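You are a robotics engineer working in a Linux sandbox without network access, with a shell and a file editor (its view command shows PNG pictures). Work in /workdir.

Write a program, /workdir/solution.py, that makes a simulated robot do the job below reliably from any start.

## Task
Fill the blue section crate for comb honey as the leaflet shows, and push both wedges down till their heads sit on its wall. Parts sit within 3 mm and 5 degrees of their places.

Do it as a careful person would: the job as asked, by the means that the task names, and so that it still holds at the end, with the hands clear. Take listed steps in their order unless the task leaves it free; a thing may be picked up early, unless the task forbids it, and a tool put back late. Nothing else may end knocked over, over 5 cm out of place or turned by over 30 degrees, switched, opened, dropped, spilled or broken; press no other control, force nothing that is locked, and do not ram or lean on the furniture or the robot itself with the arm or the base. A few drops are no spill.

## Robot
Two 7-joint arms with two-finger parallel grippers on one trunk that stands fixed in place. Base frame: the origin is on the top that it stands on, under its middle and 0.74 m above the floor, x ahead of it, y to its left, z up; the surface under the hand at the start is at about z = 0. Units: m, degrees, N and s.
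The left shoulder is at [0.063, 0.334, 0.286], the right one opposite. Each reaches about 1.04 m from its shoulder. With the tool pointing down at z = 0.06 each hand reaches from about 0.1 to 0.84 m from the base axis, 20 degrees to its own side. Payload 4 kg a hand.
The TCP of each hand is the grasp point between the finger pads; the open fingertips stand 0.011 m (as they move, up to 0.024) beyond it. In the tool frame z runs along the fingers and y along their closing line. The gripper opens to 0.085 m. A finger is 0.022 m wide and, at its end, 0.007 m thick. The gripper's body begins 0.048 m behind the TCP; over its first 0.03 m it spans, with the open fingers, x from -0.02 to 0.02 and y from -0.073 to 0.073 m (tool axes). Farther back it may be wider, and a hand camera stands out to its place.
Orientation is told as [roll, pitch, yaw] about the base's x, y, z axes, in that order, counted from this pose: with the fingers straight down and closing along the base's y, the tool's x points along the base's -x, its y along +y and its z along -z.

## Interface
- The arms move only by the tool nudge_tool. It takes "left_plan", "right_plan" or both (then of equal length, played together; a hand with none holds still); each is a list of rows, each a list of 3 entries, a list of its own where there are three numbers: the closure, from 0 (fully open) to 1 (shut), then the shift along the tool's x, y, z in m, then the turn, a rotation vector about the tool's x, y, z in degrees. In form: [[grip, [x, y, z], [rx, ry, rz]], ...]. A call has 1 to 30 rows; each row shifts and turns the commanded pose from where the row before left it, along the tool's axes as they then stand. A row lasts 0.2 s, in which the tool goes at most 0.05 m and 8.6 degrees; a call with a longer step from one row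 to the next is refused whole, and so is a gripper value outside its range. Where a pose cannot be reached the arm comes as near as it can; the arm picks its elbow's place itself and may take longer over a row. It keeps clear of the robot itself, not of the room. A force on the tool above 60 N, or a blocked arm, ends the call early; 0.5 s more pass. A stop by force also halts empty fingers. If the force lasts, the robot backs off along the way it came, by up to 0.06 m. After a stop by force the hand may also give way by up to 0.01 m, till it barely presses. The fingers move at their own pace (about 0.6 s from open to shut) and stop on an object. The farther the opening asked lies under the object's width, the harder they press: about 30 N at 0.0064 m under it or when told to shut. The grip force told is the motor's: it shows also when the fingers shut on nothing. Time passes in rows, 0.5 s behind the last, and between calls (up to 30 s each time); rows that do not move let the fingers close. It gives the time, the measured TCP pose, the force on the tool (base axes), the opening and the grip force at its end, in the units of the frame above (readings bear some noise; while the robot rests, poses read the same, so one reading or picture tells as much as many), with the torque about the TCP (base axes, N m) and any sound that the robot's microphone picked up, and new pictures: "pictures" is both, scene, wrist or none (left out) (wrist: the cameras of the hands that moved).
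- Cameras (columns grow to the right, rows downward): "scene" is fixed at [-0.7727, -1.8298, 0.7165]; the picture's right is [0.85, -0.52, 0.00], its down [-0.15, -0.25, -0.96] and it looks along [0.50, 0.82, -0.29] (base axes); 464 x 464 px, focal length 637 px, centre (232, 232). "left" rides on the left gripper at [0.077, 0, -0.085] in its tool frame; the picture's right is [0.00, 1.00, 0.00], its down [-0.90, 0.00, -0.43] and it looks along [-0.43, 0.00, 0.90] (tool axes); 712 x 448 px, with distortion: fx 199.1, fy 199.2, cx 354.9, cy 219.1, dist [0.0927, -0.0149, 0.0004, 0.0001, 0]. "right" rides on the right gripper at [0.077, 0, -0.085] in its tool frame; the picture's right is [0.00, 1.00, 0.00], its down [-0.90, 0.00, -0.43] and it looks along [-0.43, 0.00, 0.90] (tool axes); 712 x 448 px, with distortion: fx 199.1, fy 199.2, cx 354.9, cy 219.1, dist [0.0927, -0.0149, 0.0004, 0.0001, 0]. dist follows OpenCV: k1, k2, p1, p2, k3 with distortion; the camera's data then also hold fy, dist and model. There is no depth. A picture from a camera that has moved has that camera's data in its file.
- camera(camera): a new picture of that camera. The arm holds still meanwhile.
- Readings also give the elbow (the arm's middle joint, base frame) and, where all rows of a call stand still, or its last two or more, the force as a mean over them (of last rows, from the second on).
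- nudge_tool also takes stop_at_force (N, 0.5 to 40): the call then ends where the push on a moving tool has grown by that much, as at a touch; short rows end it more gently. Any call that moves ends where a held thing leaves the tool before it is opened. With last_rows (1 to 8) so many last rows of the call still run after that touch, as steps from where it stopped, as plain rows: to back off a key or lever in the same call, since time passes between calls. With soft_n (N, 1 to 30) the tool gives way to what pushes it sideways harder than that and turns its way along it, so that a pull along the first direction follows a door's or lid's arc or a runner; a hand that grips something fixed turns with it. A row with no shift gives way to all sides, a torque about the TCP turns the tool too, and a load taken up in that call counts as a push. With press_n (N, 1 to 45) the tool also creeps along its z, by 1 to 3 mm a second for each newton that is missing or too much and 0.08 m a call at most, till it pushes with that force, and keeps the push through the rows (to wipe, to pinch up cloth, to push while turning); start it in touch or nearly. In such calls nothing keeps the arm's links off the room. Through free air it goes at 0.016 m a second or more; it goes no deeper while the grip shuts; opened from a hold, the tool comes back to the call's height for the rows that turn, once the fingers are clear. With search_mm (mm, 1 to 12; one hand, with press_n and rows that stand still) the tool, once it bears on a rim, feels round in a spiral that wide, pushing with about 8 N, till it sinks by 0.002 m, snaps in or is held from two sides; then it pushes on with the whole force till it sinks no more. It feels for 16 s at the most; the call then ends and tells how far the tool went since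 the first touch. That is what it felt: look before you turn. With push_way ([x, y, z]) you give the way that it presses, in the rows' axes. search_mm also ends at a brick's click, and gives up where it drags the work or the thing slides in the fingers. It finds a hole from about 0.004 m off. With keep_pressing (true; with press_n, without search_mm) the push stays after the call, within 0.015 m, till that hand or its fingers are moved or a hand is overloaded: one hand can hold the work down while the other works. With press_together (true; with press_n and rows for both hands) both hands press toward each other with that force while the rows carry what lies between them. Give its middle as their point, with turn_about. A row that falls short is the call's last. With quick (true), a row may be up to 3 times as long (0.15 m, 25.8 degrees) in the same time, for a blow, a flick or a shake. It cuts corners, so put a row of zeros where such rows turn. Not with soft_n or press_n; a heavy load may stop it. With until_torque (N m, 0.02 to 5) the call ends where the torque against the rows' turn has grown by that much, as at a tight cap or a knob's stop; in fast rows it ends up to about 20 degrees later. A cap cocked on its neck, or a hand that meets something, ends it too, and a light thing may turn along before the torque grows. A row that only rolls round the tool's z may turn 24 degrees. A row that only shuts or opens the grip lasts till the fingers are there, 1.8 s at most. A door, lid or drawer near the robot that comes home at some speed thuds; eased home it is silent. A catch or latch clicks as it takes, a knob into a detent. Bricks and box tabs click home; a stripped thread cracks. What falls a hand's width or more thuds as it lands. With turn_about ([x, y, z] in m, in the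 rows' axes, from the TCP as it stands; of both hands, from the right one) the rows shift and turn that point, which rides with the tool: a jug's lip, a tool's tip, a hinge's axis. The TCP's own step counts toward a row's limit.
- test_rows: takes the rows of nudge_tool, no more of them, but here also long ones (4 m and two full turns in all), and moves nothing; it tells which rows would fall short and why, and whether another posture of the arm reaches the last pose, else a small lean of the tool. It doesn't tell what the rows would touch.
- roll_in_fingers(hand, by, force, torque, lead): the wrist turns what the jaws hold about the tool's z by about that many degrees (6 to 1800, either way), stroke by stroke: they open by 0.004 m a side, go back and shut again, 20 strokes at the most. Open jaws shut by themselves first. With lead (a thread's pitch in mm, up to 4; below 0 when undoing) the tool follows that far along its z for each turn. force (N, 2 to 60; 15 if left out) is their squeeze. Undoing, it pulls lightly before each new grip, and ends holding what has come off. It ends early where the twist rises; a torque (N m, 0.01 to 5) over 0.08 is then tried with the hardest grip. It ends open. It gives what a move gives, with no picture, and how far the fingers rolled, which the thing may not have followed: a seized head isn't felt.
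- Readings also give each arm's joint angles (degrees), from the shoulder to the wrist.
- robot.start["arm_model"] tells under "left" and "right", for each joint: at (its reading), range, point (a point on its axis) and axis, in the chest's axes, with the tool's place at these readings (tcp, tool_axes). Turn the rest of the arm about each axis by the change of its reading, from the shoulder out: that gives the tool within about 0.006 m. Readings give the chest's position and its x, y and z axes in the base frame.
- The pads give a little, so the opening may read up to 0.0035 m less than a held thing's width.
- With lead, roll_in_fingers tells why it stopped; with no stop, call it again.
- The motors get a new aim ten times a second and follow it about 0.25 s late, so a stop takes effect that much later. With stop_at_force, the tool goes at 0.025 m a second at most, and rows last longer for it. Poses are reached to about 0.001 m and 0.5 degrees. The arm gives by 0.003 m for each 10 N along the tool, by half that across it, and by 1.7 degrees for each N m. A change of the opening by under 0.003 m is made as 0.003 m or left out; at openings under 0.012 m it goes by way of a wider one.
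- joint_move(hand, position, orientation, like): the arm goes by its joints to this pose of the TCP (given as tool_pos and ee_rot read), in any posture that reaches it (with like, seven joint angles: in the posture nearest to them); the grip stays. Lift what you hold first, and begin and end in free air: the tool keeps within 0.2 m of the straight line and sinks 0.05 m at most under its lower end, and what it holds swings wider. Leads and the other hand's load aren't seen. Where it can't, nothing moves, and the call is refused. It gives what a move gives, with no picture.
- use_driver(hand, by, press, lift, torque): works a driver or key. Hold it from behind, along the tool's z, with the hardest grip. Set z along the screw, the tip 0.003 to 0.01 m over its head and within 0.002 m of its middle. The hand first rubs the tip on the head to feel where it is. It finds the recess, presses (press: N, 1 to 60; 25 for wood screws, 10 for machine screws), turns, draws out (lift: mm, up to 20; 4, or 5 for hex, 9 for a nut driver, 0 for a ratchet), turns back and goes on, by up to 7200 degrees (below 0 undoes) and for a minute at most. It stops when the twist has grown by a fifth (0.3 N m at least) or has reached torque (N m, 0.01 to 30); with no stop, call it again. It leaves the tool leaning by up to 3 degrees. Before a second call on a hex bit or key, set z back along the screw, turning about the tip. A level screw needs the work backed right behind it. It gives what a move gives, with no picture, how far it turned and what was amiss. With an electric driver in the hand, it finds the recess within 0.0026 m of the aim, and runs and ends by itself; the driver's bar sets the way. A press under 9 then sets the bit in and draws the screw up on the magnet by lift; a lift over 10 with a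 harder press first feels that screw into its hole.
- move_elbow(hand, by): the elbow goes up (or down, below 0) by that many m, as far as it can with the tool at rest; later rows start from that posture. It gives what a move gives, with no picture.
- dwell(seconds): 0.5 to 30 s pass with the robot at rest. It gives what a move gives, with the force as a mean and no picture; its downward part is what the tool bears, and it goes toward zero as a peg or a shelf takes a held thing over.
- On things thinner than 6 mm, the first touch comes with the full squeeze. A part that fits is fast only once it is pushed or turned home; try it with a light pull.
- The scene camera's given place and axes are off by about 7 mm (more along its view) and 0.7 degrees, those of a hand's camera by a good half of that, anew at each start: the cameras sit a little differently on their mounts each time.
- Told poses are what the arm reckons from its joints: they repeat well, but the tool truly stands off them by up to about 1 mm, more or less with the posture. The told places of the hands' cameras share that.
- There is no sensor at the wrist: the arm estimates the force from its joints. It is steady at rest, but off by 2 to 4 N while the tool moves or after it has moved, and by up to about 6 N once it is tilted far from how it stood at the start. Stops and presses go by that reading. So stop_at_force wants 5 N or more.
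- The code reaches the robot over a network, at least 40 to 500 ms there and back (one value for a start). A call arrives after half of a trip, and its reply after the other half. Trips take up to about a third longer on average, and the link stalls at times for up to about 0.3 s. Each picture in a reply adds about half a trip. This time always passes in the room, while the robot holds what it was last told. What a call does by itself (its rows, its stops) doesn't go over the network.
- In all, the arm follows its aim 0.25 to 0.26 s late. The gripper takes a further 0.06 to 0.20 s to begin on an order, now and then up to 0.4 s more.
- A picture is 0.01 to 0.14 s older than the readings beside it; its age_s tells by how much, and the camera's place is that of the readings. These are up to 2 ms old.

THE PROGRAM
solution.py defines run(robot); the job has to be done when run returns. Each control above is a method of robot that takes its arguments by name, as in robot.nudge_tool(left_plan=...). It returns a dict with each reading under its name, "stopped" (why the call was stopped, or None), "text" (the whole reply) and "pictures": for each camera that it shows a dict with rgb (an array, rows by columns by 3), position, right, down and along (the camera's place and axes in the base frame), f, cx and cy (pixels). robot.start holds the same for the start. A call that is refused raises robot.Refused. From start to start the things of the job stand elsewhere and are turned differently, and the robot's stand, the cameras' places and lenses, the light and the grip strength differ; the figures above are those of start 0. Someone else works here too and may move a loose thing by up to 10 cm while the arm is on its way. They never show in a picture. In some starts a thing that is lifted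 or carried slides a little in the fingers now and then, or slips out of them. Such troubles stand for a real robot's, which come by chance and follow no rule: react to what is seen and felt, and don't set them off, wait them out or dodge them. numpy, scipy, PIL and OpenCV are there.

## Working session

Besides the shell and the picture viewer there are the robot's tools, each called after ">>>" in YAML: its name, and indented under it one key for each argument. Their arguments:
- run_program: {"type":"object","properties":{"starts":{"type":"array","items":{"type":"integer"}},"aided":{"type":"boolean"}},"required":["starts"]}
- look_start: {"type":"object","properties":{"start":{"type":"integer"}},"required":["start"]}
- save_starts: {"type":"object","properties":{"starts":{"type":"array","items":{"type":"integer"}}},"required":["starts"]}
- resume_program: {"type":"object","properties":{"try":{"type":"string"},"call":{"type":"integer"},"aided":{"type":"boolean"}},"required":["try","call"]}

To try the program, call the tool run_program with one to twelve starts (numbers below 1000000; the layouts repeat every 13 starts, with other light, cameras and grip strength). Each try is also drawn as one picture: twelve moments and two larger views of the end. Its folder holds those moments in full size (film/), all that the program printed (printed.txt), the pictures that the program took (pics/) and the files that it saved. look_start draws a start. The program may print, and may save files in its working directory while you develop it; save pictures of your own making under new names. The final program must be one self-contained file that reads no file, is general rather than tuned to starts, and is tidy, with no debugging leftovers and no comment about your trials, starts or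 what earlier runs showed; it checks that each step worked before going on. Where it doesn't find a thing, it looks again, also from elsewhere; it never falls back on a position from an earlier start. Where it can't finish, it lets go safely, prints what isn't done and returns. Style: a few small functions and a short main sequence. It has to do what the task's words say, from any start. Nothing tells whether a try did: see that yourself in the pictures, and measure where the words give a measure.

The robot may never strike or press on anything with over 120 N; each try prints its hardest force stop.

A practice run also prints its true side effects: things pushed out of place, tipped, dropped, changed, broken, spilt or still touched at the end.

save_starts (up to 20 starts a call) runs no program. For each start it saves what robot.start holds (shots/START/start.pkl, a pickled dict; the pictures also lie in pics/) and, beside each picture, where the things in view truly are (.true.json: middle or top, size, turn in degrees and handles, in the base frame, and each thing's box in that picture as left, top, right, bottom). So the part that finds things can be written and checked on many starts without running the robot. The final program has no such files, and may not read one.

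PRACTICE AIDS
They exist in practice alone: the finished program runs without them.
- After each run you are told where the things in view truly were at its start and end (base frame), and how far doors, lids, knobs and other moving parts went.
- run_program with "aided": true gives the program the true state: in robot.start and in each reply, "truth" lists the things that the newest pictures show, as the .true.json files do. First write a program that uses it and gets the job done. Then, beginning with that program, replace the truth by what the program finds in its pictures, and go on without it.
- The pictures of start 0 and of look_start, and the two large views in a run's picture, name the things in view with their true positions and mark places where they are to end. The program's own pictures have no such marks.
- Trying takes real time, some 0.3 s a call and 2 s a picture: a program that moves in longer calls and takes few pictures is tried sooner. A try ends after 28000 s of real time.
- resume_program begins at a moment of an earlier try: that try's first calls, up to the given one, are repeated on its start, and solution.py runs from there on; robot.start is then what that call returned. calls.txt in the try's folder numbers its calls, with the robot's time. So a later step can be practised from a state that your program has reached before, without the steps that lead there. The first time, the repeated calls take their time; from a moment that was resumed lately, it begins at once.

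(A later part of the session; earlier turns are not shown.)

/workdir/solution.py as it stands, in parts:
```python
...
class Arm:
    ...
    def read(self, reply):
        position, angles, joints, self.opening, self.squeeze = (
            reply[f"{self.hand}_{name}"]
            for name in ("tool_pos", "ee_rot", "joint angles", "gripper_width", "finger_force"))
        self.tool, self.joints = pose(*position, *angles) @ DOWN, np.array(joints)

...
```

```bash
cd /workdir; grep -n -E "REFUSED|TROUBLE|STOP|PLAN|UNSEATED|SWING" runs/026_start404/log.txt runs/026_start417/log.txt | cut -c1-260
```

```text
runs/026_start404/log.txt:22:[163] PLAN the separator [0.    0.011 0.013] w3 left effort 4.5 part [ 0.18  -0.211  0.011] grasp [0.06  0.    0.071] z [ 0.  0. -1.] x [-1.  0.  0.] real 158 cpu 22 MB 353
runs/026_start404/log.txt:82:[279] PLAN a section of the back row [-0.054  0.037  0.005] w48 left effort 15.6 part [ 0.039  0.225 -0.   ] grasp [0.055 0.    0.109] z [-0.643  0.    -0.766] x [ 0.766 -0.    -0.643] real 344 cpu 56 MB 353
runs/026_start404/log.txt:96:[359] TROUBLE no free way for the right arm
runs/026_start404/log.txt:97:[359] TROUBLE no free way for the right arm
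runs/026_start404/log.txt:98:[359] TROUBLE no free way for the right arm
runs/026_start404/log.txt:99:[359] TROUBLE no free way for the right arm
runs/026_start404/log.txt:153:[422] PLAN a section of the back row [0.054 0.037 0.005] w48 left effort 12.7 part [-0.001  0.095 -0.   ] grasp [0.053 0.    0.11 ] z [-0.5    0.    -0.866] x [-0.866  0.     0.5  ] real 514 cpu 120 MB 353
runs/026_start404/log.txt:166:[490] TROUBLE no free way for the right arm
runs/026_start404/log.txt:233:[530]   STOP left stopped in row 15 (left hand): the force on the tool changed by as much as was asked; the commanded pose now lies on the row's line, as far along as the tool got tool [ 0.199 -0.051  0.129] F [-1.5 -3.5  0.9] w 0
runs/026_start404/log.txt:364:[583] PLAN a section of the front row [ 0.054 -0.015  0.005] w48 left effort 12.1 part [ 0.217  0.392 -0.   ] grasp [0.032 0.    0.109] z [-0.342  0.    -0.94 ] x [ 0.94  -0.    -0.342] real 716 cpu 168 MB 353
runs/026_start404/log.txt:376:[641]   SWING OFF left [121.   7.  80. 120. -18.  78. -48.] [-31.  -6. -35.   1.   4.  -2.  -7.]
runs/026_start404/log.txt:426:[688] PLAN a section of the front row [-0.054 -0.015  0.005] w48 right effort 2.7 part [ 0.23  0.27 -0.  ] grasp [0.    0.    0.107] z [ 0.  0. -1.] x [ 1. -0.  0.] real 821 cpu 174 MB 353
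runs/026_start404/log.txt:487:[778] PLAN the follower [ 0.    -0.044  0.005] w10 left effort 1.5 part [ 0.228 -0.198  0.01 ] grasp [0.    0.    0.135] z [ 0.  0. -1.] x [-1.  0.  0.] real 918 cpu 179 MB 353
runs/026_start404/log.txt:548:[867] PLAN a wedge [-0.065 -0.06   0.023] w24 left effort 11.0 part [ 0.001 -0.212  0.01 ] grasp [0.    0.    0.087] z [ 0.  0. -1.] x [-0. -1.  0.] real 1037 cpu 190 MB 353
runs/026_start404/log.txt:595:[947] PLAN a wedge [ 0.065 -0.06   0.023] w24 left effort 2.9 part [ 0.028 -0.147  0.01 ] grasp [0.    0.004 0.08 ] z [ 0.  0. -1.] x [0. 1. 0.] real 1130 cpu 196 MB 353
runs/026_start417/log.txt:22:[140] PLAN the separator [0.    0.011 0.013] w3 left effort 4.5 part [ 0.179 -0.211  0.011] grasp [0.06  0.    0.071] z [ 0.  0. -1.] x [-1.  0.  0.] real 143 cpu 17 MB 351
runs/026_start417/log.txt:82:[236] PLAN a section of the back row [-0.054  0.037  0.005] w48 left effort 15.7 part [ 0.039  0.224 -0.   ] grasp [0.055 0.    0.109] z [-0.643  0.    -0.766] x [ 0.766 -0.    -0.643] real 315 cpu 53 MB 351
runs/026_start417/log.txt:96:[309] TROUBLE no free way for the right arm
runs/026_start417/log.txt:97:[309] TROUBLE no free way for the right arm
runs/026_start417/log.txt:98:[309] TROUBLE no free way for the right arm
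runs/026_start417/log.txt:99:[309] TROUBLE no free way for the right arm
runs/026_start417/log.txt:146:[362] PLAN a section of the back row [0.054 0.037 0.005] w48 left effort 13.0 part [-0.001  0.095 -0.   ] grasp [0.053 0.    0.11 ] z [-0.5    0.    -0.866] x [-0.866  0.     0.5  ] real 478 cpu 119 MB 351
runs/026_start417/log.txt:263:[459] PLAN a section of the front row [ 0.054 -0.015  0.005] w48 left effort 10.7 part [ 0.217  0.392 -0.   ] grasp [0.049 0.    0.109] z [-0.342  0.    -0.94 ] x [ 0.94  -0.    -0.342] real 589 cpu 146 MB 351
runs/026_start417/log.txt:343:[547] PLAN a section of the front row [-0.054 -0.015  0.005] w48 right effort 2.6 part [0.23  0.269 0.   ] grasp [0.    0.    0.107] z [ 0.  0. -1.] x [ 1. -0.  0.] real 685 cpu 154 MB 351
runs/026_start417/log.txt:442:[625] PLAN the follower [ 0.    -0.044  0.005] w10 left effort 1.9 part [ 0.228 -0.198  0.01 ] grasp [0.    0.    0.135] z [ 0.  0. -1.] x [-1.  0.  0.] real 773 cpu 164 MB 351
runs/026_start417/log.txt:503:[696] PLAN a wedge [-0.065 -0.06   0.023] w24 left effort 10.9 part [ 0.    -0.213  0.009] grasp [-0.    -0.004  0.087] z [ 0.  0. -1.] x [-0. -1.  0.] real 868 cpu 176 MB 351
runs/026_start417/log.txt:568:[766] PLAN a wedge [ 0.065 -0.06   0.023] w24 left effort 3.3 part [ 0.027 -0.148  0.009] grasp [0.   0.   0.08] z [ 0.  0. -1.] x [0. 1. 0.] real 956 cpu 184 MB 351
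```

```bash
cd /workdir; sed -n '153,300p' runs/026_start404/log.txt | grep -v "^\[[0-9]*\]   v[0-9]" | cut -c1-220; sed -n '364,385p' runs/026_start404/log.txt | cut -c1-220;  sed -n '263,285p' runs/026_start417/log.txt | grep -v "^\[[0-9]*\]   v[0-9]"| cut -c1-220
```

```text
[422] PLAN a section of the back row [0.054 0.037 0.005] w48 left effort 12.7 part [-0.001  0.095 -0.   ] grasp [0.053 0.    0.11 ] z [-0.5    0.    -0.866] x [-0.866  0.     0.5  ] real 514 cpu 120 MB 353
[439]   grip 59.0 -> 59.1 0.1N
[456]   travel left [ 141.   14.   -0.  117.   21.   73. -146.] off [-4. -0. -5. -0.  1.  0. -1.]
[462]   feel True off -0.2 -0.6 0.1 -0.1 0.2 0.0 F [-2. -2.  0.]
[466]   feel True off 0.3 -0.4 0.0 -0.1 0.2 -0.1 F [-1.4  1.6 -1.6]
[468]   grip 40.0 -> 48.1 22.3N
[471]   feel True off -0.6 0.1 0.4 0.1 -0.1 -0.1 F [-1.8  1.5 -1.1]
[489]   travel left [  91.   40.   30.   74.   -5.   97. -152.] off [ 0. -1. -0.  1.  1.  0.  0.]
[490]   grip 85.0 -> 85.3 0.1N
[490] TROUBLE no free way for the right arm
[504]   travel right [-25.  21.  -0. 118. -32.  85.  37.] off [-1.  0. -1.  0.  0. -0.  0.]
[505]   misfit 7.6: -7.1 -0.1 0.2 0.2 -0.2 -0.2
[508]   feel True off 0.3 0.6 -0.8 -0.0 -0.2 -0.4 F [-1.2 -1.5  1.9]
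[509]   misfit 0.9: 0.0 0.5 0.2 0.3 -0.2 0.3
[514]   feel True off -0.5 -0.6 -0.0 0.0 0.1 0.3 F [-3.1 -2.6  0.8]
[515]   misfit 1.2: 0.6 0.1 -0.5 -0.2 0.1 -0.2
[520]   feel True off -0.1 0.2 0.2 0.1 0.1 0.2 F [-0.1 -2.2 -0.5]
[522]   misfit 1.1: 0.2 0.2 0.9 -0.0 0.1 -0.1
[530]   STOP left stopped in row 15 (left hand): the force on the tool changed by as much as was asked; the commanded pose now lies on the row's line, as far along as the tool got tool [ 0.199 -0.051  0.129] F [-1.5 -3.5
[530]   feel False off 2.7 -0.1 -8.5 0.4 -0.1 -0.2 F [-1.5 -3.5  0.9]
[531]   misfit 11.4: 3.0 -0.9 10.6 -0.1 0.2 -0.1
[541]   feel True off 0.2 0.5 -0.7 0.0 0.0 0.1 F [-1.4 -0.5  0.3]
[542]   misfit 8.0: -5.9 -3.4 1.2 -0.3 3.2 0.0
[545]   feel True off 0.8 -0.2 -0.6 -0.0 -0.2 -0.1 F [-0.5 -0.4 -1.7]
[547]   misfit 0.6: 0.2 0.1 -0.2 -0.2 -0.1 0.1
[551]   feel True off 0.1 0.2 0.6 0.2 -0.0 0.0 F [-2.  -0.6  0.7]
[552]   misfit 1.4: 0.5 0.3 1.1 0.1 -0.1 0.1
[558]   feel True off -0.5 0.0 0.1 -0.5 0.4 0.2 F [-2.3 -0.2  0. ]
[583] PLAN a section of the front row [ 0.054 -0.015  0.005] w48 left effort 12.1 part [ 0.217  0.392 -0.   ] grasp [0.032 0.    0.109] z [-0.342  0.    -0.94 ] x [ 0.94  -0.    -0.342] real 716 cpu 168 MB 353
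[598]   travel right [-90.  -1.  -0. 102.  -0.  80.  -0.] off [13. -0. 13.  0.  0.  0. -0.]
[599]   grip 59.0 -> 59.1 0.1N
[613]   travel left [-40.   5.  -0. 123.  -8.  70. -20.] off [1. 0. 2. 0. 0. 0. 0.]
[614]   v68 sec 0.82 moved 0.3 0.1 0.1 0.0 0.1 0.1
[614]   v68 sec 0.81 moved 0.3 0.1 0.0 0.0 0.1 0.1
[619]   feel True off -1.1 0.7 0.1 -0.0 0.1 0.0 F [ 1.3 -0.7 -0.2]
[620]   v69 sec 0.83 moved -0.4 -0.0 -0.2 0.0 0.0 0.0
[620]   v69 sec 0.83 moved -0.4 -0.0 -0.1 0.0 0.1 0.0
[623]   feel True off -0.0 -0.3 0.5 -0.0 0.0 0.0 F [-1.5 -0.1 -0.6]
[624]   grip 40.0 -> 47.5 17.7N
[628]   feel True off 0.5 -0.4 0.1 -0.1 -0.4 -0.0 F [ 1.3  0.1 -1.5]
[641]   SWING OFF left [121.   7.  80. 120. -18.  78. -48.] [-31.  -6. -35.   1.   4.  -2.  -7.]
[647]   travel left [88. 25.  0. 92.  8. 83. -2.] off [-1.  0. -2. -0.  1.  0. -1.]
[648]   grip 85.0 -> 85.3 0.0N
[654]   travel right [  1.  22.  -0. 115. -51.  85. -10.] off [-1. -0. -1. -0.  1. -0. -0.]
[655]   v70+ cra 0.70 moved 0.3 -0.4 0.3 0.1 -0.1 -0.2
[655]   v70+ cra 0.70 moved 0.3 -0.5 0.2 0.1 -0.1 -0.2
[655]   v70+ sec 0.69 at 50.6 -30.7 126.3 7.8 -0.0 0.4 moved -0.0 -0.1 0.4 0.1 -0.3 0.0 | cra 0.70 
[655]   v70+ sec 0.67 at 50.1 -30.7 126.0 7.8 0.5 0.5 moved -0.6 -0.1 0.6 -0.0 0.3 0.0 | cra 0.70 
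[655]   v70+ sec 0.69 at 50.7 -30.7 126.3 7.8 -0.1 0.4 moved 0.0 -0.1 0.9 0.0 -0.4 0.0 | cra 0.70 
[655]   misfit 1.8: -0.4 0.8 0.7 -0.2 -0.0 0.4
[459] PLAN a section of the front row [ 0.054 -0.015  0.005] w48 left effort 10.7 part [ 0.217  0.392 -0.   ] grasp [0.049 0.    0.109] z [-0.342  0.    -0.94 ] x [ 0.94  -0.    -0.342] real 589 cpu 146 MB 351
[471]   travel right [-90.  -1.  -0. 102.  -0.  80.  -0.] off [ 9. -0.  9.  0.  0.  0.  0.]
[472]   grip 59.0 -> 58.7 0.2N
[486]   travel left [-41.   7.  -0. 120.  -7.  71. -19.] off [ 3. -0.  4.  0. -0. -0.  1.]
[491]   feel True off -0.2 -0.4 0.6 0.0 -0.3 0.4 F [-1.5  1.4  1.5]
[494]   feel True off -0.0 -0.3 -0.3 -0.0 -0.3 0.0 F [-0.4  0.4  0.7]
[495]   grip 40.0 -> 48.0 38.4N
[498]   feel True off 0.2 0.0 0.0 0.1 -0.3 -0.1 F [-0.7  0.4  0. ]
[513]   travel left [88. 28.  0. 88.  8. 84. -2.] off [-1. -0. -2.  0.  1. -0. -1.]
[514]   grip 85.0 -> 85.1 0.1N
[519]   travel right [ -8.  33.  -0. 128. -60.  79.  24.] off [-0. -0.  0.  0.  0. -0. -0.]
[520]   misfit 1.5: -0.6 0.9 0.5 -0.0 0.4 0.4
[522]   feel True off 0.7 0.3 -0.4 0.0 -0.2 0.1 F [-0.4 -2.1  0.1]
```

```bash
cd /workdir; cat src/c_arms.py; grep -c "SWING OFF" runs/0[12]*/log.txt | grep -v ":0"; grep -h "SWING OFF" runs/02*/log.txt | cut -c1-200 | head -40
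```

```text
# ---------------------------------------------------------------- the arms' shape and reach

SHOULDER = {"left": np.array([0.06, 0.33, 0.2857]), "right": np.array([0.06, -0.33, 0.2857])}
JOINT_SIGN = {"left": np.array([-1, 1, 1, 1, 1, 1, 1]), "right": np.array([1, 1, -1, 1, -1, 1, -1])}
UPPER_ARM, FOREARM, HAND_LENGTH, LINK_RADIUS = 0.4208, 0.3144, 0.3095, 0.047
JOINT_RANGE = np.array([[-175, -126, -175, 2, -175, -117, -175], [175, 126, 175, 145, 175, 117, 175]])
FLANGE = np.diag([-1.0, -1.0, 1.0])
FULL_OPENING = 0.085
MAST = [((0, 0, 0), (0, 0, 0.03), 0.05), ((0.025, 0, 0.085), (-0.09, 0, 0.085), 0.033),
        ((-0.005, 0, 0.1), (-0.14, 0, 0.76), 0.022), ((-0.14, -0.03, 0.85), (-0.14, 0.03, 0.85), 0.07)]


def fingertip(opening):
    """How far the fingertips stand beyond the TCP."""
    return np.interp(opening, [0, 0.024, 0.048, 0.06, 0.085], [0.024, 0.0235, 0.021, 0.019, 0.0115])


@lru_cache
def fingers(opening):
    """Pads, knuckles, links and palm in the tool's axes."""
    w, t = opening / 2 / MM, fingertip(opening) / MM
    bend = np.interp(opening, [0, 0.06, 0.085], [-62, -80, -88])
    finger = [block((-11, 11), (w, w + 6.5), (t - 38, t)), block((-8, 8), (w + 6.5, w + 13), (t - 38, t - 5)),
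              block((-14, 14), (w, w + 30), (t - 52, t - 39)),
              block((-14, 14), (50, 69), (bend - 7, t - 48), top_y=(w + 15, w + 31)),
              block((-19.5, 19.5), (6, 20), (-60, t - 38), top_y=(w, w + 13))]
    palm = [block((-20, 20), (-32, 32), (-80, -48)), block((-32, 32), (-42, 42), (-100, -72))]
    return Solid(mirrored(finger, 1) + palm)


WRIST = Solid([block((-34, 34), (-34, 34), (-190, -100)), block((62, 104), (-16, 16), (-114, -66)),
               block((34, 86), (-46, 46), (-178, -150)), block((-62, -34), (-18, 18), (-122, -84))])


def hand_points(opening, step=0.02):
    return np.vstack([fingers(round(opening, 3)).surface(step), WRIST.surface(max(2 * step, 0.015))])


def turn(axis, angles):
    return Rotation.from_rotvec(np.outer(angles, np.eye(3)["xyz".index(axis)])).as_matrix()


def links(hand, joints):
    """Elbows, wrists and tool poses for rows of joint angles."""
    a = np.radians(np.atleast_2d(joints) * JOINT_SIGN[hand]).T
    R = turn("z", a[0]) @ turn("y", a[1])
    elbow = SHOULDER[hand] + UPPER_ARM * R[:, :, 2]
    R = R @ turn("z", a[2]) @ turn("y", a[3])
    wrist = elbow + FOREARM * R[:, :, 2]
    R = R @ turn("z", a[4]) @ turn("y", a[5]) @ turn("z", a[6]) @ FLANGE
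    T = np.tile(np.eye(4), (len(R), 1, 1))
    T[:, :3, :3], T[:, :3, 3] = R, wrist + HAND_LENGTH * R[:, :, 2]
    return elbow, wrist, T


def posture(hand, tools, swivel=0.0):
    """Elbow-up joint angles for tool poses, NaN where they are out of reach."""
    tools = np.reshape(tools, (-1, 4, 4))
    reach = tools[:, :3, 3] - HAND_LENGTH * tools[:, :3, 2] - SHOULDER[hand]
    length = norm(reach)[:, None]
    along = reach / length
    side = np.cross([0, 0, 1], along)
    side /= norm(side)[:, None]
    out = np.cos(np.radians(swivel)) * np.cross(along, side) + np.sin(np.radians(swivel)) * side
    cos = (UPPER_ARM ** 2 + length ** 2 - FOREARM ** 2) / (2 * UPPER_ARM * length)
    reached, cos = cos[:, 0] < 1, np.minimum(cos, 1)
    upper = cos * along + np.sqrt(1 - cos ** 2) * out
    lean = np.where((upper * along)[:, :2].sum(1) < 0, -1, 1)
    a1, a2 = np.arctan2(lean * upper[:, 1], lean * upper[:, 0]), lean * np.arccos(np.clip(upper[:, 2], -1, 1))
    R = turn("z", a1) @ turn("y", a2)
    fore = np.einsum("nji,nj->ni", R, reach - UPPER_ARM * upper)
    a3, a4 = np.arctan2(fore[:, 1], fore[:, 0]), np.arctan2(norm(fore[:, :2]), fore[:, 2])
    M = np.swapaxes(R @ turn("z", a3) @ turn("y", a4), 1, 2) @ tools[:, :3, :3] @ FLANGE
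    a5, a6 = np.arctan2(M[:, 1, 2], M[:, 0, 2]), np.arccos(np.clip(M[:, 2, 2], -1, 1))
    joints = np.degrees(np.c_[a1, a2, a3, a4, a5, a6, np.arctan2(M[:, 2, 1], -M[:, 2, 0])]) * JOINT_SIGN[hand]
    return np.where(reached[:, None], joints, np.nan)


def joint_room(joints):
    """Degrees left to the nearest joint limit; a stretched elbow counts as one."""
    room = np.minimum(joints - JOINT_RANGE[0], JOINT_RANGE[1] - joints)
    room[..., 3] = np.minimum(room[..., 3], (joints[..., 3] - 10) / 2)
    return np.nan_to_num(room.min(-1), nan=-90)


def arm_rods(hand, joints):
    """Upper arm, forearm, neck, fingers and camera as rods: two ends and a radius."""
    (elbow,), (wrist,), (T,) = links(hand, joints)
    a, b, c, d, e = apply(T, MM * np.array([[0, 0, -80], [0, 40, -50], [0, -40, -50], [80, 0, -90], [60, 0, -160]]))
    return [(SHOULDER[hand], elbow, LINK_RADIUS), (elbow, wrist, LINK_RADIUS), (wrist, a, LINK_RADIUS),
            (b, c, 0.06), (d, e, 0.04)]


def other(hand):
    return HANDS[hand == "left"]


@dataclass
class Room:
    """What an arm has to keep clear of."""
    bench: Bench
    things: list
    other_arm: np.ndarray

    def robot_gap(self, hand, joints, points):
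        """For each posture, the least distance of arm and points on the tool from the rest of the robot and the wall.

        That of the forearm from the things counts too."""
        elbow, wrist, T = links(hand, joints)
        shoulder = SHOULDER[hand] + 0 * elbow
        k = np.linspace(0, 1, 7)[:, None, None]
        ends = shoulder + 0.3 * (elbow - shoulder), elbow, wrist, wrist + 0.13 * T[:, :3, 2]
        upper, fore, neck = (np.swapaxes(a + k * (b - a), 0, 1) for a, b in zip(ends, ends[1:]))
        cloud = np.concatenate([upper, fore, neck, apply(T, points)], 1)
        radius = np.where(np.arange(cloud.shape[1]) < 21, LINK_RADIUS, 0)
        foot = np.array([1, 1, 0])
        gap = self.bench.depth(cloud)
        far = SHOULDER[other(hand)]
        for a, b, r in MAST + arm_rods(other(hand), self.other_arm) + [(far * foot, far, LINK_RADIUS + 0.005)]:
            gap = np.minimum(gap, rod_distance(cloud, np.array(a), np.array(b), r))
        own = np.minimum(rod_distance(cloud[:, 14:], SHOULDER[hand] * foot, SHOULDER[hand], LINK_RADIUS + 0.005),
                         rod_distance(cloud[:, 14:], shoulder[:, None], elbow[:, None], LINK_RADIUS))
        gap[:, 14:] = np.minimum(gap[:, 14:], own)
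        gap[:, 7:21] = np.minimum(gap[:, 7:21], self.gap(cloud[:, 7:21], 0.11))
        return (gap - radius).min(1)

    def gap(self, cloud, reach=0.04):
        """Distance of points from the bench and from what stands there within some reach."""
        gap = self.bench.gap(cloud)
        for thing in self.things:
            local = apply(inv(thing.pose), cloud)
            near = (np.maximum(thing.shape.low - local, local - thing.shape.high) < reach).all(-1)
            gap[near] = np.minimum(gap[near], thing.shape.distance(local[near]))
        return gap

    def thing_gap(self, tools, points):
        """That distance for each tool pose, of points that ride on it."""
        return self.gap(apply(np.reshape(tools, (-1, 4, 4)), points)).min(1)
runs/013_start0/log.txt:14
runs/013_start1/log.txt:4
runs/013_start12/log.txt:12
runs/013_start2/log.txt:5
runs/013_start5/log.txt:4
runs/013_start9/log.txt:12
runs/014_start13/log.txt:1
runs/016_start12/log.txt:2
runs/016_start40/log.txt:1
runs/018_start6/log.txt:2
runs/019_start1/log.txt:1
runs/020_start20/log.txt:1
runs/021_start207/log.txt:1
runs/026_start404/log.txt:1
[642]   SWING OFF left [ 78.   5.  76. 125.  -7.  54.   6.] [-6. -6. -9.  2.  7. -1. -7.]
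[958]   SWING OFF right [ 25.   8.  66. 130. -21.  64. 155.] [-6. -4. -8.  2.  4. -2. -4.]
[641]   SWING OFF left [121.   7.  80. 120. -18.  78. -48.] [-31.  -6. -35.   1.   4.  -2.  -7.]
```

```bash
cd /workdir; python dev/build.py; python dev/lint.py; cat src/a_geometry.py src/b_parts.py
```

```text
1817 lines
unused top ['run']
unused methods []
unused attrs set()
turned undefined {'angles'}
tumbles long 30
route long 50
__init__ long 28
way unused {'beside', 'side'}
"""Fills the section crate as its leaflet shows: separator, back row, front row, follower, wedges."""
from contextlib import suppress
from dataclasses import dataclass, replace
from functools import cached_property, lru_cache
from itertools import islice, permutations, product

import cv2
import numpy as np
from scipy import ndimage
from scipy.linalg import block_diag
from scipy.spatial.transform import Rotation

MM = 0.001
HANDS = ("left", "right")
UP = np.array([0.0, 0.0, 1.0])
DOWN = np.diag([-1.0, 1.0, -1.0, 1.0])
inv = np.linalg.inv


class Trouble(Exception):
    """A step did not work."""


# ---------------------------------------------------------------- geometry

def pose(x=0.0, y=0.0, z=0.0, roll=0.0, pitch=0.0, yaw=0.0):
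    T = np.eye(4)
    T[:3, :3] = Rotation.from_euler("xyz", [roll, pitch, yaw], degrees=True).as_matrix()
    T[:3, 3] = x, y, z
    return T


def twist(v):
    """The pose made of a shift v[:3] and a rotation vector v[3:]."""
    T = np.eye(4)
    T[:3, :3] = cv2.Rodrigues(np.array(v[3:], float))[0]
    T[:3, 3] = v[:3]
    return T


def between(A, B):
    """Shift and rotation vector from pose A to pose B, in A's axes."""
    D = inv(A) @ B
    return np.r_[D[:3, 3], Rotation.from_matrix(D[:3, :3]).as_rotvec()]


def apart(A, B):
    """Distance and angle in degrees between two poses."""
    v = between(A, B)
    return np.array([norm(v[:3]), np.degrees(norm(v[3:]))])


def apply(T, points):
    return points @ np.swapaxes(T[..., :3, :3], -1, -2) + T[..., None, :3, 3]


def raised(T, height):
    return pose(z=height) @ T


def aligned(T, direction, pivot):
    """T, turned about a point till its axis that is nearest to the direction lies along it."""
    axes = np.c_[T[:3, :3], -T[:3, :3]]
    nearest = axes[:, (direction @ axes).argmax()]
    return pose(*pivot) @ twist(np.r_[0, 0, 0, np.cross(nearest, direction)]) @ pose(*-pivot) @ T


def norm(v):
    return np.linalg.norm(v, axis=-1)


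def unit(v):
    return v / np.maximum(norm(v), 1e-12)[..., None]


def rod_distance(points, a, b, radius):
    along = b - a
    t = np.clip(((points - a) * along).sum(-1) / (along * along).sum(-1), 0, 1)
    return norm(points - a - t[..., None] * along) - radius


def block(x, y, z, top_x=None, top_y=None):
    """The corners of a box from three ranges in mm; its top may span other ranges than its foot."""
    levels = (z[0], x, y), (z[1], top_x or x, top_y or y)
    return np.array([[a, b, c] for c, xs, ys in levels for a in xs for b in ys]) * MM


def mirrored(blocks, axis):
    return blocks + [b * (1 - 2 * np.eye(3)[axis]) for b in blocks]


class Solid:
    """A union of blocks."""

    def __init__(self, blocks):
        self.corners = np.array(blocks)
        a, b, c = (self.corners[:, i] for i in ([0, 4, 0, 2, 0, 1], [1, 5, 1, 3, 2, 3], [2, 6, 4, 6, 4, 5]))
        normals = unit(np.cross(b - a, c - a))
        normals *= np.sign((normals * (a - self.corners.mean(1, keepdims=True))).sum(-1))[..., None]
        self.planes = np.dstack([normals, -(normals * a).sum(-1)]).swapaxes(0, 1).reshape(-1, 4).astype(np.float32)
        self.low, self.high = self.corners.min((0, 1)), self.corners.max((0, 1))
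        self.middle, self.radius = (self.low + self.high) / 2, norm(self.high - self.low) / 2

    def heights(self, points):
        """How far points lie outside the faces, by face, block and point."""
        heights = self.planes[:, :3] @ points.reshape(-1, 3).T.astype(np.float32) + self.planes[:, 3:]
        return heights.reshape(6, len(self.corners), -1)

    def distance(self, points):
        """Distance of points from the nearest block's outermost face; below 0 inside."""
        return self.heights(points).max(0).min(0).reshape(points.shape[:-1])

    def blocks_way(self, eye, points):
        """Whether the straight way from the eye to each point leads through the solid."""
        outside = self.heights(eye)
        rate = self.heights(points) - outside
        cross, inward = -outside / (rate + 1e-12), rate < 0
        return ((cross * inward).max(0).clip(0) < np.where(inward, 1, cross).min(0).clip(None, 1)).any(0)

    @lru_cache
    def edges(self, step):
        """Points on the blocks' edges and the edges' directions."""
        points, directions = [], []
        for corners, i, bit in product(self.corners, range(8), (1, 2, 4)):
            if not i & bit:
                along = corners[i + bit] - corners[i]
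                count = int(norm(along) / step) + 1
                points += [corners[i] + k * along for k in (np.arange(count) + 0.5) / count]
                directions += [unit(along)] * count
        return np.array(points), np.array(directions)

    @lru_cache
    def creases(self, step):
        """The edge points at which the solid's surface bends, with their directions."""
        points, directions = self.edges(step)
        u, v = (np.eye(3)[(np.abs(directions).argmax(1) + k) % 3] * 0.3 * MM for k in (1, 2))
        filled = sum(self.distance(points + a * u + b * v) < 0 for a, b in product((-1, 1), repeat=2))
        return points[filled % 2 == 1], directions[filled % 2 == 1]

    @lru_cache
    def surface(self, step):
        """Points spread over the faces and corners."""
        points = []
        for c in self.corners:
            shares = [np.linspace(0, 1, int(norm(c[bit] - c[0]) / step) + 2) for bit in (4, 2, 1)]
            k = np.array([k for k in product(*shares) if 0 in k or 1 in k])
            points.append(np.einsum("ni,nj,nk->nijk", *np.stack([1 - k.T, k.T], -1)).reshape(-1, 8) @ c)
        points = np.vstack(points)
        return points[self.distance(points) > -0.1 * MM]

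# ---------------------------------------------------------------- the parts
# Each has its origin in the middle of its foot, x along its length and z up.

PARTS = ("separator", "section", "follower", "wedge")
SHAPES = {
    "crate": Solid(
        mirrored([block((-114, 114), (61.5, 66.5), (0, 75))], 1)
        + [block((-94, 94), y, (0, 5)) for y in ((-61.5, -36.3), (-27.4, 7.3), (16, 48.1), (57, 61.5))]
        + [block((-14.5, 14.5), (-61.5, 61.5), (0, 5))]
        + mirrored([block((109, 114), (-61.5, 9.1), (0, 75)), block((109, 114), (12.8, 61.5), (0, 75)),
                    block((109, 114), (9.1, 12.8), (0, 25)), block((94, 109), (-61.5, 61.5), (0, 5)),
                    block((46, 52), (-61.5, -56.5), (30, 75)), block((78, 84), (-61.5, -56.5), (30, 75))], 0)),
    "section": Solid(
        [block((-54, 54), (-24, 24), z) for z in ((0, 3), (105, 108))] + [block((-51, 51), (-0.5, 0.5), (3, 105))]
        + mirrored([block((51, 54), (-24, 24), (3, 105))], 0)),
    "separator": Solid(
        [block((-108, 108), (-1.5, 1.5), (0, 11.5))]
        + [block(x, (-1.5, 1.5), (11.5, 74)) for x in ((-118, -94), (-14, 14), (94, 118))]
        + [block(x, (-1.5, 1.5), z) for x in ((-94, -14), (14, 94))
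           for z in ((11.5, 18), (22, 34), (38, 50), (54, 74))]),
    "follower": Solid([block((-108, 108), (-5, 5), (0, 85)), block((-30, 30), (-5, 5), (85, 135), top_x=(-24, 24))]),
    "wedge": Solid([block((-12, 12), (-2, 3), (0, 52), top_y=(-2, 10)), block((-12, 12), (-10, 10), (52, 82))]),
    "wedge rack": Solid([block((-65, 65), (-30, 30), (0, 10))] + mirrored([block((15, 55), (-15, 15), (10, 60))], 0)),
    "board rack": Solid([block((-80, 80), (-50, 50), (0, 10))] + mirrored(
        [block((42, 58), (y, y + 6), (10, 42)) for y in (-33.5, -22.5, 13, 31)], 0)),
    "open pads": Solid(mirrored([block((-11, 11), (42.6, 49), (-26.4, 10))], 1)),
}


def turned(kind, **angles):
    """A turn about a part's middle."""
    return pose(*SHAPES[kind].middle) @ pose(**angles) @ pose(*-SHAPES[kind].middle)


@lru_cache
def symmetries(kind):
    """The turns that leave a part as it is, or of a wedge its head."""
    pitches = (0, 90, 180, 270) if kind == "section" else (0,)
    return [turned(kind, pitch=pitch, yaw=yaw) for pitch in pitches for yaw in (0, 180)]


@lru_cache
def shape_with(kind, contents):
    return Solid(np.vstack([SHAPES[kind].corners] + [apply(part.pose, part.shape.corners) for part in contents]))


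@dataclass(eq=False)
class Thing:
    """A thing and where it is. Its contents are things given in its own axes."""
    kind: str
    pose: np.ndarray
    contents: tuple = ()

    @property
    def shape(self):
        return shape_with(self.kind, self.contents) if self.contents else SHAPES[self.kind]

    @property
    def middle(self):
        return apply(self.pose, self.shape.middle[None])[0]

    @property
    def points(self):
        return apply(self.pose, self.shape.edges(0.015)[0])

    def levelled(self):
        """The thing, set level if it nearly is."""
        level = aligned(self.pose, UP, self.middle)
        return replace(self, pose=level if apart(level, self.pose)[1] < 2 else self.pose)

    def top_up(self):
        """The thing, with that of its like sides as its top that faces up the most."""
        return replace(self, pose=max((self.pose @ S for S in symmetries(self.kind)[::2]), key=lambda T: T[2, 2]))


BENCH_WIDTH, LEAFLET_HEIGHT, LEAFLET_FEET = 0.70, 0.27, (0.13, 0.31)
CHART_STEP, CHART_REACH = 0.005, 1.5


@dataclass
class Bench:
    """The bench, in axes whose x runs out from the wall behind it, and how far out leaflets stand along that wall."""
    frame: np.ndarray
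    stations: tuple = (0,)
    feet: tuple = LEAFLET_FEET[1:]
    bare: np.ndarray = None

    def clearance(self, points):
        """How far the bare bench reaches round the spots under these points."""
        spots = apply(inv(self.frame), points)[:, :2] + (0, CHART_REACH)
        return ndimage.map_coordinates(self.bare, spots.T / CHART_STEP, order=0)

    def depth(self, points):
        return (points - self.frame[:3, 3]) @ self.frame[:3, 0]

    def gap(self, points):
        """Distance of points from the bench and from the leaflets, which stand like tents."""
        depth, along, z = np.moveaxis(apply(inv(self.frame), points), -1, 0)
        off_slope = 0.94 * (depth - np.interp(along, self.stations, self.feet)) + 0.34 * z
        return np.minimum(z, np.maximum(z - LEAFLET_HEIGHT, off_slope))
```

```bash
cd /workdir; cat src/d_pictures.py src/e_fitting.py; sed -n 1,62p src/ea_finding.py
```

```text
# ---------------------------------------------------------------- pictures

BENCH_SHADE = (-0.09, -0.19, 4.7)


def ramp(x, low, high):
    return np.clip((x - low) / (high - low), 0, 1)


def shades(rgb):
    """For each pixel the logarithms of red over green, of blue over green and of its brightness."""
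    r, g, b = np.log(cv2.GaussianBlur(rgb, (0, 0), 0.7) + 6).transpose(2, 0, 1)
    return np.dstack([r - g, b - g, np.maximum(r, g)])


def colour_maps(rgb, cast):
    """How much each pixel looks like each material, from 0 to 1."""
    u, v, light = (shades(rgb) - cast).astype(np.float32).transpose(2, 0, 1)
    lit = ramp(light + v.clip(0), 3.2, 3.6)
    bright = ramp(light, min(5.05, 5.47 - cast[2]), min(5.35, 5.54 - cast[2]))
    pale = bright * ramp(u, -0.14, -0.08) * ramp(u, 0.24, 0.16) * ramp(v, -0.45, -0.35)
    greenish = ramp(u, 0.04, 0) * ramp(u, -0.36, -0.28) * ramp(v, -0.03, -0.08) * ramp(v, -0.42, -0.34)
    like_bench = ramp(np.abs(u - BENCH_SHADE[0]), 0.08, 0.06) * ramp(np.abs(v - BENCH_SHADE[1]), 0.08, 0.06)
    shaded_pale = ramp(u + 0.1 * bright, 0.01, 0.07) * ramp(u + 0.2 * v, 0.25, 0.17) * ramp(v, -0.08, -0.15)
    return {"greenish": greenish * ramp(light, 5.45, 5.35) * lit,
            "bench": like_bench * (1 - bright) * lit,
            "wood": ramp(u, 0.12, 0.2) * ramp(u, 0.5, 0.42) * ramp(v, -0.3, -0.42) * lit,
            "floor": ramp(u, 0.05, 0.1) * ramp(u, 0.34, 0.28) * ramp(v, -0.32, -0.26) * ramp(light, 5.2, 5.0) * lit,
            "blue": ramp(u, -0.1, -0.25) * ramp(v, 0.08, 0.22),
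            "pale": pale,
            "cream": np.maximum(pale, shaded_pale * lit),
            "green": ramp(u, -0.1, -0.25) * ramp(v, -0.36, -0.48),
            "orange": ramp(u, 0.36, 0.48) * ramp(v, -0.25, -0.38),
            "brown": ramp(u + 0.12 * bright, 0.18, 0.26) * ramp(v - 0.08 * bright, -0.25, -0.36)}


class Lens:
    """A camera's projection."""

    def __init__(self, picture):
        self.focal = np.array([picture["f"], picture.get("fy", picture["f"])])
        self.centre = np.array([picture["cx"], picture["cy"]]) - 0.5
        self.distortion = np.array(picture.get("dist", np.zeros(5)), float)
        self.size = picture["rgb"].shape[1::-1]
        coarse = np.stack(np.meshgrid(*(np.arange(1.5, n, 4) for n in self.size)), -1)
        flat = cv2.undistortPoints(((coarse - self.centre) / self.focal).reshape(-1, 1, 2), np.eye(3), self.distortion)
        self.rays = unit(np.dstack([flat.reshape(coarse.shape), np.ones(coarse.shape[:2])]))

    def pixels(self, local):
        """Pixels of points given in the camera's axes; far off the picture where they are not in front."""
        x, y = np.moveaxis(local[..., :2] / np.maximum(local[..., 2:], 1e-4), -1, 0)
        k1, k2, p1, p2 = self.distortion[:4]
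        r = x * x + y * y
        gain = 1 + k1 * r + k2 * r * r
        bent = np.stack([x * gain + 2 * p1 * x * y + p2 * (r + 2 * x * x),
                         y * gain + 2 * p2 * x * y + p1 * (r + 2 * y * y)], -1)
        return np.where((r < 4.5)[..., None], bent * self.focal + self.centre, -1000)


def told_frame(picture):
    frame = np.eye(4)
    frame[:3] = np.array([picture[k] for k in ("right", "down", "along", "position")]).T
    frame[:3, :3] = Rotation.from_matrix(frame[:3, :3]).as_matrix()
    return frame


class Camera:
    """A camera, its colour cast, and where it sits: in its hand's tool axes, or in the room."""

    def __init__(self, picture, carrier):
        self.lens, self.cast, self.mount = Lens(picture), np.zeros(3), inv(carrier) @ told_frame(picture)


class View:
    """A picture, where it was taken from, and which of its pixels the robot doesn't cover."""

    def __init__(self, camera, rgb, carrier, rods=(), own_hand=None, other_hands=()):
        self.camera, self.lens, self.carrier, self.other_hands = camera, camera.lens, carrier, list(other_hands)
        self.rgb = rgb.astype(np.float32)
        rays = self.lens.rays.reshape(-1, 3)
        covered = np.zeros(len(rays), bool)
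        if own_hand:
            covered |= own_hand.blocks_way(camera.mount[:3, 3], apply(camera.mount, rays))
        for a, b, radius in rods:
            balls = apply(inv(self.frame), np.linspace(a, b, int(2 * norm(np.subtract(a, b)) / radius) + 2))
            along = (rays @ balls.T).clip(0)
            covered |= (norm(balls) ** 2 - along ** 2 < radius ** 2).any(1)
        free = cv2.erode((~covered).reshape(self.lens.rays.shape[:2]).astype(np.float32), np.ones((3, 3)))
        self.free = cv2.resize(free, self.lens.size)

    @property
    def frame(self):
        return self.carrier @ self.camera.mount

    @cached_property
    def maps(self):
        shares = colour_maps(self.rgb, self.camera.cast)
        return {material: np.uint8(255 * share * self.free) for material, share in shares.items()}

    def project(self, points):
        return self.lens.pixels(apply(inv(self.frame), points))

    def shows(self, material, points):
        """How much the picture looks like a material at a two-dimensional array of points."""
        return sample(self.maps[material], self.project(points)) / np.float32(255)


def sample(image, pixels):
    """Picture values at a two-dimensional array of pixels; 0 outside."""
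    return cv2.remap(image, pixels.astype(np.float32), None, cv2.INTER_LINEAR)


def plane(z, step, centre=(0.3, 0.0), half=(0.7, 1.1)):
    x, y = (np.arange(c - h, c + h, step) for c, h in zip(centre, half))
    return np.stack(np.broadcast_arrays(x[:, None], y[None, :], z), -1)


def find_bench(views):
    """The bench, as the strip of its colour with the wooden wall behind it and the floor before it."""
    grid = plane(0.0, 0.012)
    seen = {name: np.max([view.shows(name, grid) for view in views], 0) > 0.7 for name in ("greenish", "wood", "floor")}
    bench = ndimage.binary_opening(seen["greenish"], np.ones((2, 2)))
    cells = [grid[mask][:, :2] for mask in (bench, seen["wood"] & ~bench, seen["floor"] & ~bench)]
    in_room = np.array([v.frame[:2, 3] for v in views] + [s[:2] for s in SHOULDER.values()])
    leeway = [0.05] * len(views) + [0.085] * len(SHOULDER)
    bins, width, wide, narrow = np.arange(-1.6, 1.6, 0.005), round(BENCH_WIDTH / 0.005), 40, 6
    front = np.arange(wide, len(bins) - width - wide)
    back, best = front + width, []
    for angle in np.radians(np.arange(0, 360, 1.0)):
        normal = np.array([np.cos(angle), np.sin(angle)])
        b, w, f = (np.r_[0, np.cumsum(np.histogram(c @ normal, bins)[0])] for c in cells)
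        edge = b - w - f
        sharp = sum(s * (edge[i + narrow] - 2 * edge[i] + edge[i - narrow]) for s, i in ((1, front), (-1, back)))
        sides = w[back + wide] - w[back] + f[front] - f[front - wide] - f[back + wide] + f[back]
        score = (2 * (b[back] - b[front]) + 4 * sharp + sides) * (bins[back] > (in_room @ normal + leeway).max())
        best.append((score.max(), np.degrees(angle), bins[back[score.argmax()]]))
    _, angle, distance = max(best)
    return Bench(pose(yaw=angle) @ pose(distance, yaw=180))


def balance(camera, views, bench):
    """Takes a camera's colour cast from how the bench looks in its views."""
    strip = apply(bench.frame, plane(0.0, 0.01, (0.5, 0), (0.17, 1.2)))
    own = [view for view in views if view.camera is camera]
    seen = [sample(shades(view.rgb), view.project(strip))[view.shows("greenish", strip) > 0.9] for view in own]
    camera.cast = np.median(np.vstack([*seen, BENCH_SHADE]), 0) - BENCH_SHADE
    for view in own:
        del view.maps


def chart(bench, views, things):
    """Notes where the bench is bare. Leaflets stand neither there nor where a known thing does."""
    grid = plane(0.0, CHART_STEP, (BENCH_WIDTH / 2, 0), (BENCH_WIDTH / 2, CHART_REACH))
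    cells, depth = apply(bench.frame, grid), grid[..., 0]
    free = ndimage.binary_opening(np.max([view.shows("bench", cells) for view in views], 0) > 0.7, np.ones((3, 3)))
    bench.bare = ndimage.distance_transform_edt(free) * CHART_STEP
    for thing in things:
        free |= thing.shape.distance(apply(inv(thing.pose), cells)) < 0.015
    for post in (*SHOULDER.values(), 0):
        free |= norm((cells - post)[..., :2]) < 0.065
    feet = np.where(free & (depth > LEAFLET_FEET[0] - MM), depth + CHART_STEP, np.inf).min(0).clip(*LEAFLET_FEET)
    bench.stations, bench.feet = grid[0, :, 1], ndimage.maximum_filter1d(feet, 11)

# ---------------------------------------------------------------- fitting shapes to pictures

def slack(x, y, z, roll, pitch, yaw):
    """How far a pose is likely to be off, from mm and degrees, as the stiffness that holds it."""
    return np.diag(np.r_[np.array([x, y, z]) * MM, np.radians([roll, pitch, yaw])] ** -2)


def seen_from(T, stiffness):
    """A slack in the axes of a pose."""
    axes = block_diag(T[:3, :3], T[:3, :3])
    return axes.T @ stiffness @ axes


STANDING, FALLEN = slack(20, 20, 1, 0.2, 0.2, 10), slack(10, 10, 10, 8, 8, 8)
SEATED, FIXED = slack(2, 2, 2, 0.2, 0.2, 1), slack(*[0.001] * 6)
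RAW_MOUNT, TURNED_MOUNT = slack(4, 4, 4, 0.4, 0.4, 0.4), slack(0.2, 0.2, 0.2, 0.4, 0.4, 0.4)
KNOWN_MOUNT, OTHER_ARM = slack(0.2, 0.2, 0.2, 0.12, 0.12, 0.12), slack(0.8, 0.8, 0.8, 0.15, 0.15, 0.15)
BLURS = (5, 2.5, 1.3, 0.8)


def in_sight(view, points, things):
    """Which of the points the view shows, with these things about."""
    eye = view.frame[:3, 3]
    shown = sample(view.free, view.project(points)[None])[0] > 0.99
    points = points + 0.6 * MM * unit(eye - points)
    for shape, T in [(thing.shape, thing.pose) for thing in things] + view.other_hands:
        near = shown & (rod_distance(apply(T, shape.middle[None]), eye, points, shape.radius) < 0)
        shown[near] = ~shape.blocks_way(apply(inv(T), eye[None])[0], apply(inv(T), points[near]))
    return shown


class Trace:
    """The picture's edges across a thing's own, and how the thing's move there as it or the camera moves."""

    def __init__(self, view, thing, things, reach):
        self.view, self.thing = view, thing
        to_camera = inv(view.frame) @ thing.pose
        distance = norm(apply(to_camera, thing.shape.middle[None])[0])
        points, directions = thing.shape.creases(0.003 if distance < 1.3 * view.lens.focal[0] * MM else 0.006)
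        grazed = thing.shape.distance(points + 0.006 * unit(inv(to_camera)[:3, 3] - points)) < 0.6 * MM
        shown = in_sight(view, apply(thing.pose, points), things) & ~grazed
        self.points, self.directions = points[shown], directions[shown]
        self.count = len(self.points)
        if not self.count:
            return
        local = apply(to_camera, self.points)
        self.pixels = view.lens.pixels(local)
        flow = np.stack([view.lens.pixels(local + 1e-5 * axis) - self.pixels for axis in np.eye(3)], -1) / 1e-5
        along = np.einsum("nij,nj->ni", flow, self.directions @ to_camera[:3, :3].T)
        self.weight = np.minimum(norm(along) * 0.002, 1)
        along = unit(along)
        self.across = along[:, ::-1] * (1, -1)
        rate = np.einsum("ni,nij->nj", self.across, flow)
        own, carried = rate @ to_camera[:3, :3], -rate @ view.camera.mount[:3, :3].T
        self.rates = np.c_[own, np.cross(self.points, own), carried, np.cross(apply(view.camera.mount, local), carried)]
        steps = np.arange(-reach - 1, reach + 1.1, 0.5)
        line = self.pixels[:, None] + steps[:, None] * self.across[:, None]
        strip = np.mean([sample(view.rgb, line + k * along[:, None]) for k in (-2, -1, 0, 1, 2)], 0)
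        change = norm(strip[:, 2:] - strip[:, :-2])
        before, here, after = change[:, :-2], change[:, 1:-1], change[:, 2:]
        contrast = here / (norm(strip[:, 2:-2]) + 60)
        self.strength = ((here > before) & (here >= after)) * ramp(contrast, 0.015, 0.08)
        self.offsets = steps[2:-2] + 0.25 * (after - before) / np.maximum(2 * here - before - after, 1e-6)

    def pull(self, motion, blur):
        """For each point, how far across its edge seems to lie, and how surely."""
        fits = self.strength * np.exp(-0.5 * ((self.offsets - (self.rates @ motion)[:, None]) / blur) ** 2)
        total = fits.sum(1)
        return (fits * self.offsets).sum(1) / (total + 1e-9), total / (total + 0.15) * self.weight


def fit(views, slacks, others=(), mount_slack=KNOWN_MOUNT, blurs=BLURS):
    """Moves the things in slacks, and the cameras on their mounts, till their edges lie on those in the views."""
    things, cameras = list(slacks), list(dict.fromkeys(view.camera for view in views))
    stiffness = block_diag(*slacks.values(), *[mount_slack] * len(cameras))
    unknowns = dict(zip(things + cameras, np.arange(len(stiffness)).reshape(-1, 6)))
    moved = np.zeros(len(stiffness))
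    for blur in blurs:
        traces = [Trace(view, thing, [*things, *others], round(2.5 * blur) + 1) for view in views for thing in things]
        traces = [t for t in traces if t.count]
        columns = [np.r_[unknowns[t.thing], unknowns[t.view.camera]] for t in traces]
        motion = 0 * moved
        for share in np.linspace(1, 0.6, 8):
            matrix, push = stiffness.copy(), -stiffness @ moved
            for trace, own in zip(traces, columns):
                offset, sure = trace.pull(motion[own], blur * share)
                weighted = trace.rates.T * sure / (0.6 + blur * share) ** 2
                matrix[np.ix_(own, own)] += weighted @ trace.rates
                push[own] += weighted @ offset
            motion = np.linalg.solve(matrix, push)
        moved += motion
        steps = [twist(v) for v in motion.reshape(-1, 6)]
        for thing, step in zip(things, steps):
            thing.pose = thing.pose @ step
        for camera, step in zip(cameras, steps[len(things):]):
            camera.mount = step @ camera.mount


def support(views, thing, others):
    """The share of a thing's edges in view that the pictures show."""
    traces = [Trace(view, thing, [thing, *others], 2) for view in views]
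    found = sum(trace.pull(np.zeros(12), 0.5)[1].sum() for trace in traces if trace.count)
    return found / (sum(trace.weight.sum() for trace in traces if trace.count) + 5)


def examine(views, slacks, others, mount_slack=KNOWN_MOUNT, blurs=BLURS):
    """Fits the things and tells each one's support. The cameras' mounts stay as they were."""
    mounts = {view.camera: view.camera.mount for view in views}
    fit(views, slacks, others, mount_slack, blurs)
    shares = [support(views, thing, [t for t in (*slacks, *others) if t is not thing]) for thing in slacks]
    for camera, mount in mounts.items():
        camera.mount = mount
    return shares


def best_fit(views, guesses, others, mount_slack, least=2):
    """Fits guess after guess till one's first thing is well supported, and gives that support and the guess's things.

    A guess is things with their slacks, and the blurs to use.
    The farther from the first guess, the better a fit has to be."""
    tried, expected = [], None
    for slacks, blurs in guesses:
        thing = next(iter(slacks))
        expected = expected if tried else thing.middle
        shares = examine(views, slacks, others, mount_slack, blurs)
        doubt = 0.05 * bool(tried) + 0.1 * ramp(norm(thing.middle - expected), 0.005, 0.02)
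        tried.append((sum(shares) - doubt, shares[0], *slacks))
        best = max(tried, key=lambda entry: entry[0])
        if len(tried) >= least and best[1] > 0.65:
            break
    return best[1:]


def around(thing):
    """Guesses for a thing that rests about where it is thought to."""
    thing = thing.levelled()
    yield {replace(thing): seen_from(thing.pose, SEATED)}, BLURS[2:]
    for x, y in (0, 0), (0, 0.008), (0, -0.008), (0.008, 0), (-0.008, 0):
        yield {replace(thing, pose=thing.pose @ pose(x, y)): seen_from(thing.pose, STANDING)}, BLURS
    if thing.kind in PARTS:
        yield {replace(thing): FALLEN}, BLURS


def calibrate(camera, views):
    """Corrects where a hand's camera sits, by the open fingers' pads in its pictures."""
    view = View(camera, np.mean([v.rgb for v in views if v.camera is camera], 0), np.eye(4))
    pads, told, tried = Thing("open pads", np.eye(4)), camera.mount, []
    for shift in product((-0.004, 0, 0.004), repeat=3):
        camera.mount = pose(*shift) @ told
        fit([view], {pads: FIXED}, (), RAW_MOUNT, (8, *BLURS))
        tried.append((support([view], pads, ()), camera.mount))
    camera.mount = max(tried, key=lambda entry: entry[0])[1]

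# ---------------------------------------------------------------- finding things

GRID, VOXEL = 0.004, 0.005
SEEN, PLAINLY_SEEN = 0.5, 0.6
# The material a thing is told by, the height of its foot, and the height above that at which it shows best.
SIGNS = {"crate": ("blue", 0, 0.05), "section": ("pale", 0, 0.107), "separator": ("orange", 0.01, 0.06),
         "follower": ("green", 0.01, 0.07), "wedge": ("orange", 0.01, 0.078), "wedge rack": ("brown", 0, 0.008)}


def slice_map(views, material, grid):
    """How much the views agree that there is this material at each point of the grid."""
    seen, total = 0, 0.2
    for view in views:
        pixels = view.project(grid)
        weight = np.minimum(1, view.lens.focal[0] * 2 * MM / norm(grid - view.frame[:3, 3])) ** 2
        seen += weight * sample(view.maps[material], pixels) / 255
        total += weight * sample(view.free, pixels)
    return (seen / total).astype(np.float32)


def candidates(views, kind, bench, centre, radius):
    """Poses at which the colours suggest a thing of this kind, the likeliest first."""
    material, foot, height = SIGNS[kind]
    shape = SHAPES[kind]
    grid = plane(foot + height, GRID, centre, (radius + 0.13,) * 2)
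    evidence = slice_map(views, material, grid)
    reach = GRID * (int(shape.high[0] / GRID) + 14.5)
    patch = plane(height, GRID, (GRID / 2,) * 2, (reach,) * 2)
    scores, yaws = [], np.arange(0, 180, 5)
    for yaw in yaws:
        distance = shape.distance(apply(pose(yaw=-yaw), patch))
        inside, outside = ramp(distance, GRID, 0), ramp(distance, 0.006, 0.012) * (distance < 0.03)
        scores.append(cv2.filter2D(evidence, -1, inside / inside.sum() - 0.7 * outside / outside.sum()))
    depth = bench.depth(grid)
    best = np.max(scores, 0) * (depth > 0.18) * (depth < BENCH_WIDTH + 0.03) * (norm(grid[..., :2] - centre) < radius)
    peaks = np.argwhere((best == ndimage.maximum_filter(best, 9)) & (best > 0.05))
    for i, j in sorted(peaks, key=lambda cell: -best[tuple(cell)]):
        yield pose(*grid[i, j, :2], foot, yaw=yaws[np.argmax([s[i, j] for s in scores])])


def vacant(thing, things):
    """Whether none of these things, nor of their contents, is where this one would be."""
    things = [*things, *(Thing(part.kind, holder.pose @ part.pose) for holder in things for part in holder.contents)]
    return all(norm(taken.middle - thing.middle) > 0.02 for taken in things if taken.kind == thing.kind)


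def find(views, model, count, others, bench, centre):
    """Up to so many more things like the model that stand round a centre, and whose edges the views show."""
    tried, found = [], []
    guesses = (T for T in candidates(views, model.kind, bench, centre, 0.6)
               if all(apart(T, thing.pose)[0] > 0.03 for thing in others))
    for guess in islice(guesses, count + 3):
        for flip in (0, 180) if model.kind == "crate" else (0,):
            tried.append(best_fit(views, around(replace(model, pose=guess @ pose(yaw=flip))), others, TURNED_MOUNT))
        if sum(share > 0.65 for share, _ in tried) > count - (count == 1):
            break
    for share, thing in sorted(tried, key=lambda entry: -entry[0]):
        stands = abs(thing.pose[2, 3] - SIGNS[thing.kind][1]) < 0.006
        if share > SEEN + 0.05 and stands and vacant(thing, [*others, *found]):
            found.append(thing)
    return found[:count]
```

```bash
cd /workdir; rm -rf /tmp/src_027; cp -r src /tmp/src_027; cp solution.py /tmp/solution_027.py; grep -c "hooks" solution.py; python -c "import ast;ast.parse(open('solution.py').read())"; md5sum solution.py; df -h /workdir | tail -1
```

```text
0
e5e1faf9334dc70967de49d61dbfe4c0  solution.py
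/dev/vda        252G   24G   58G  29% /
```

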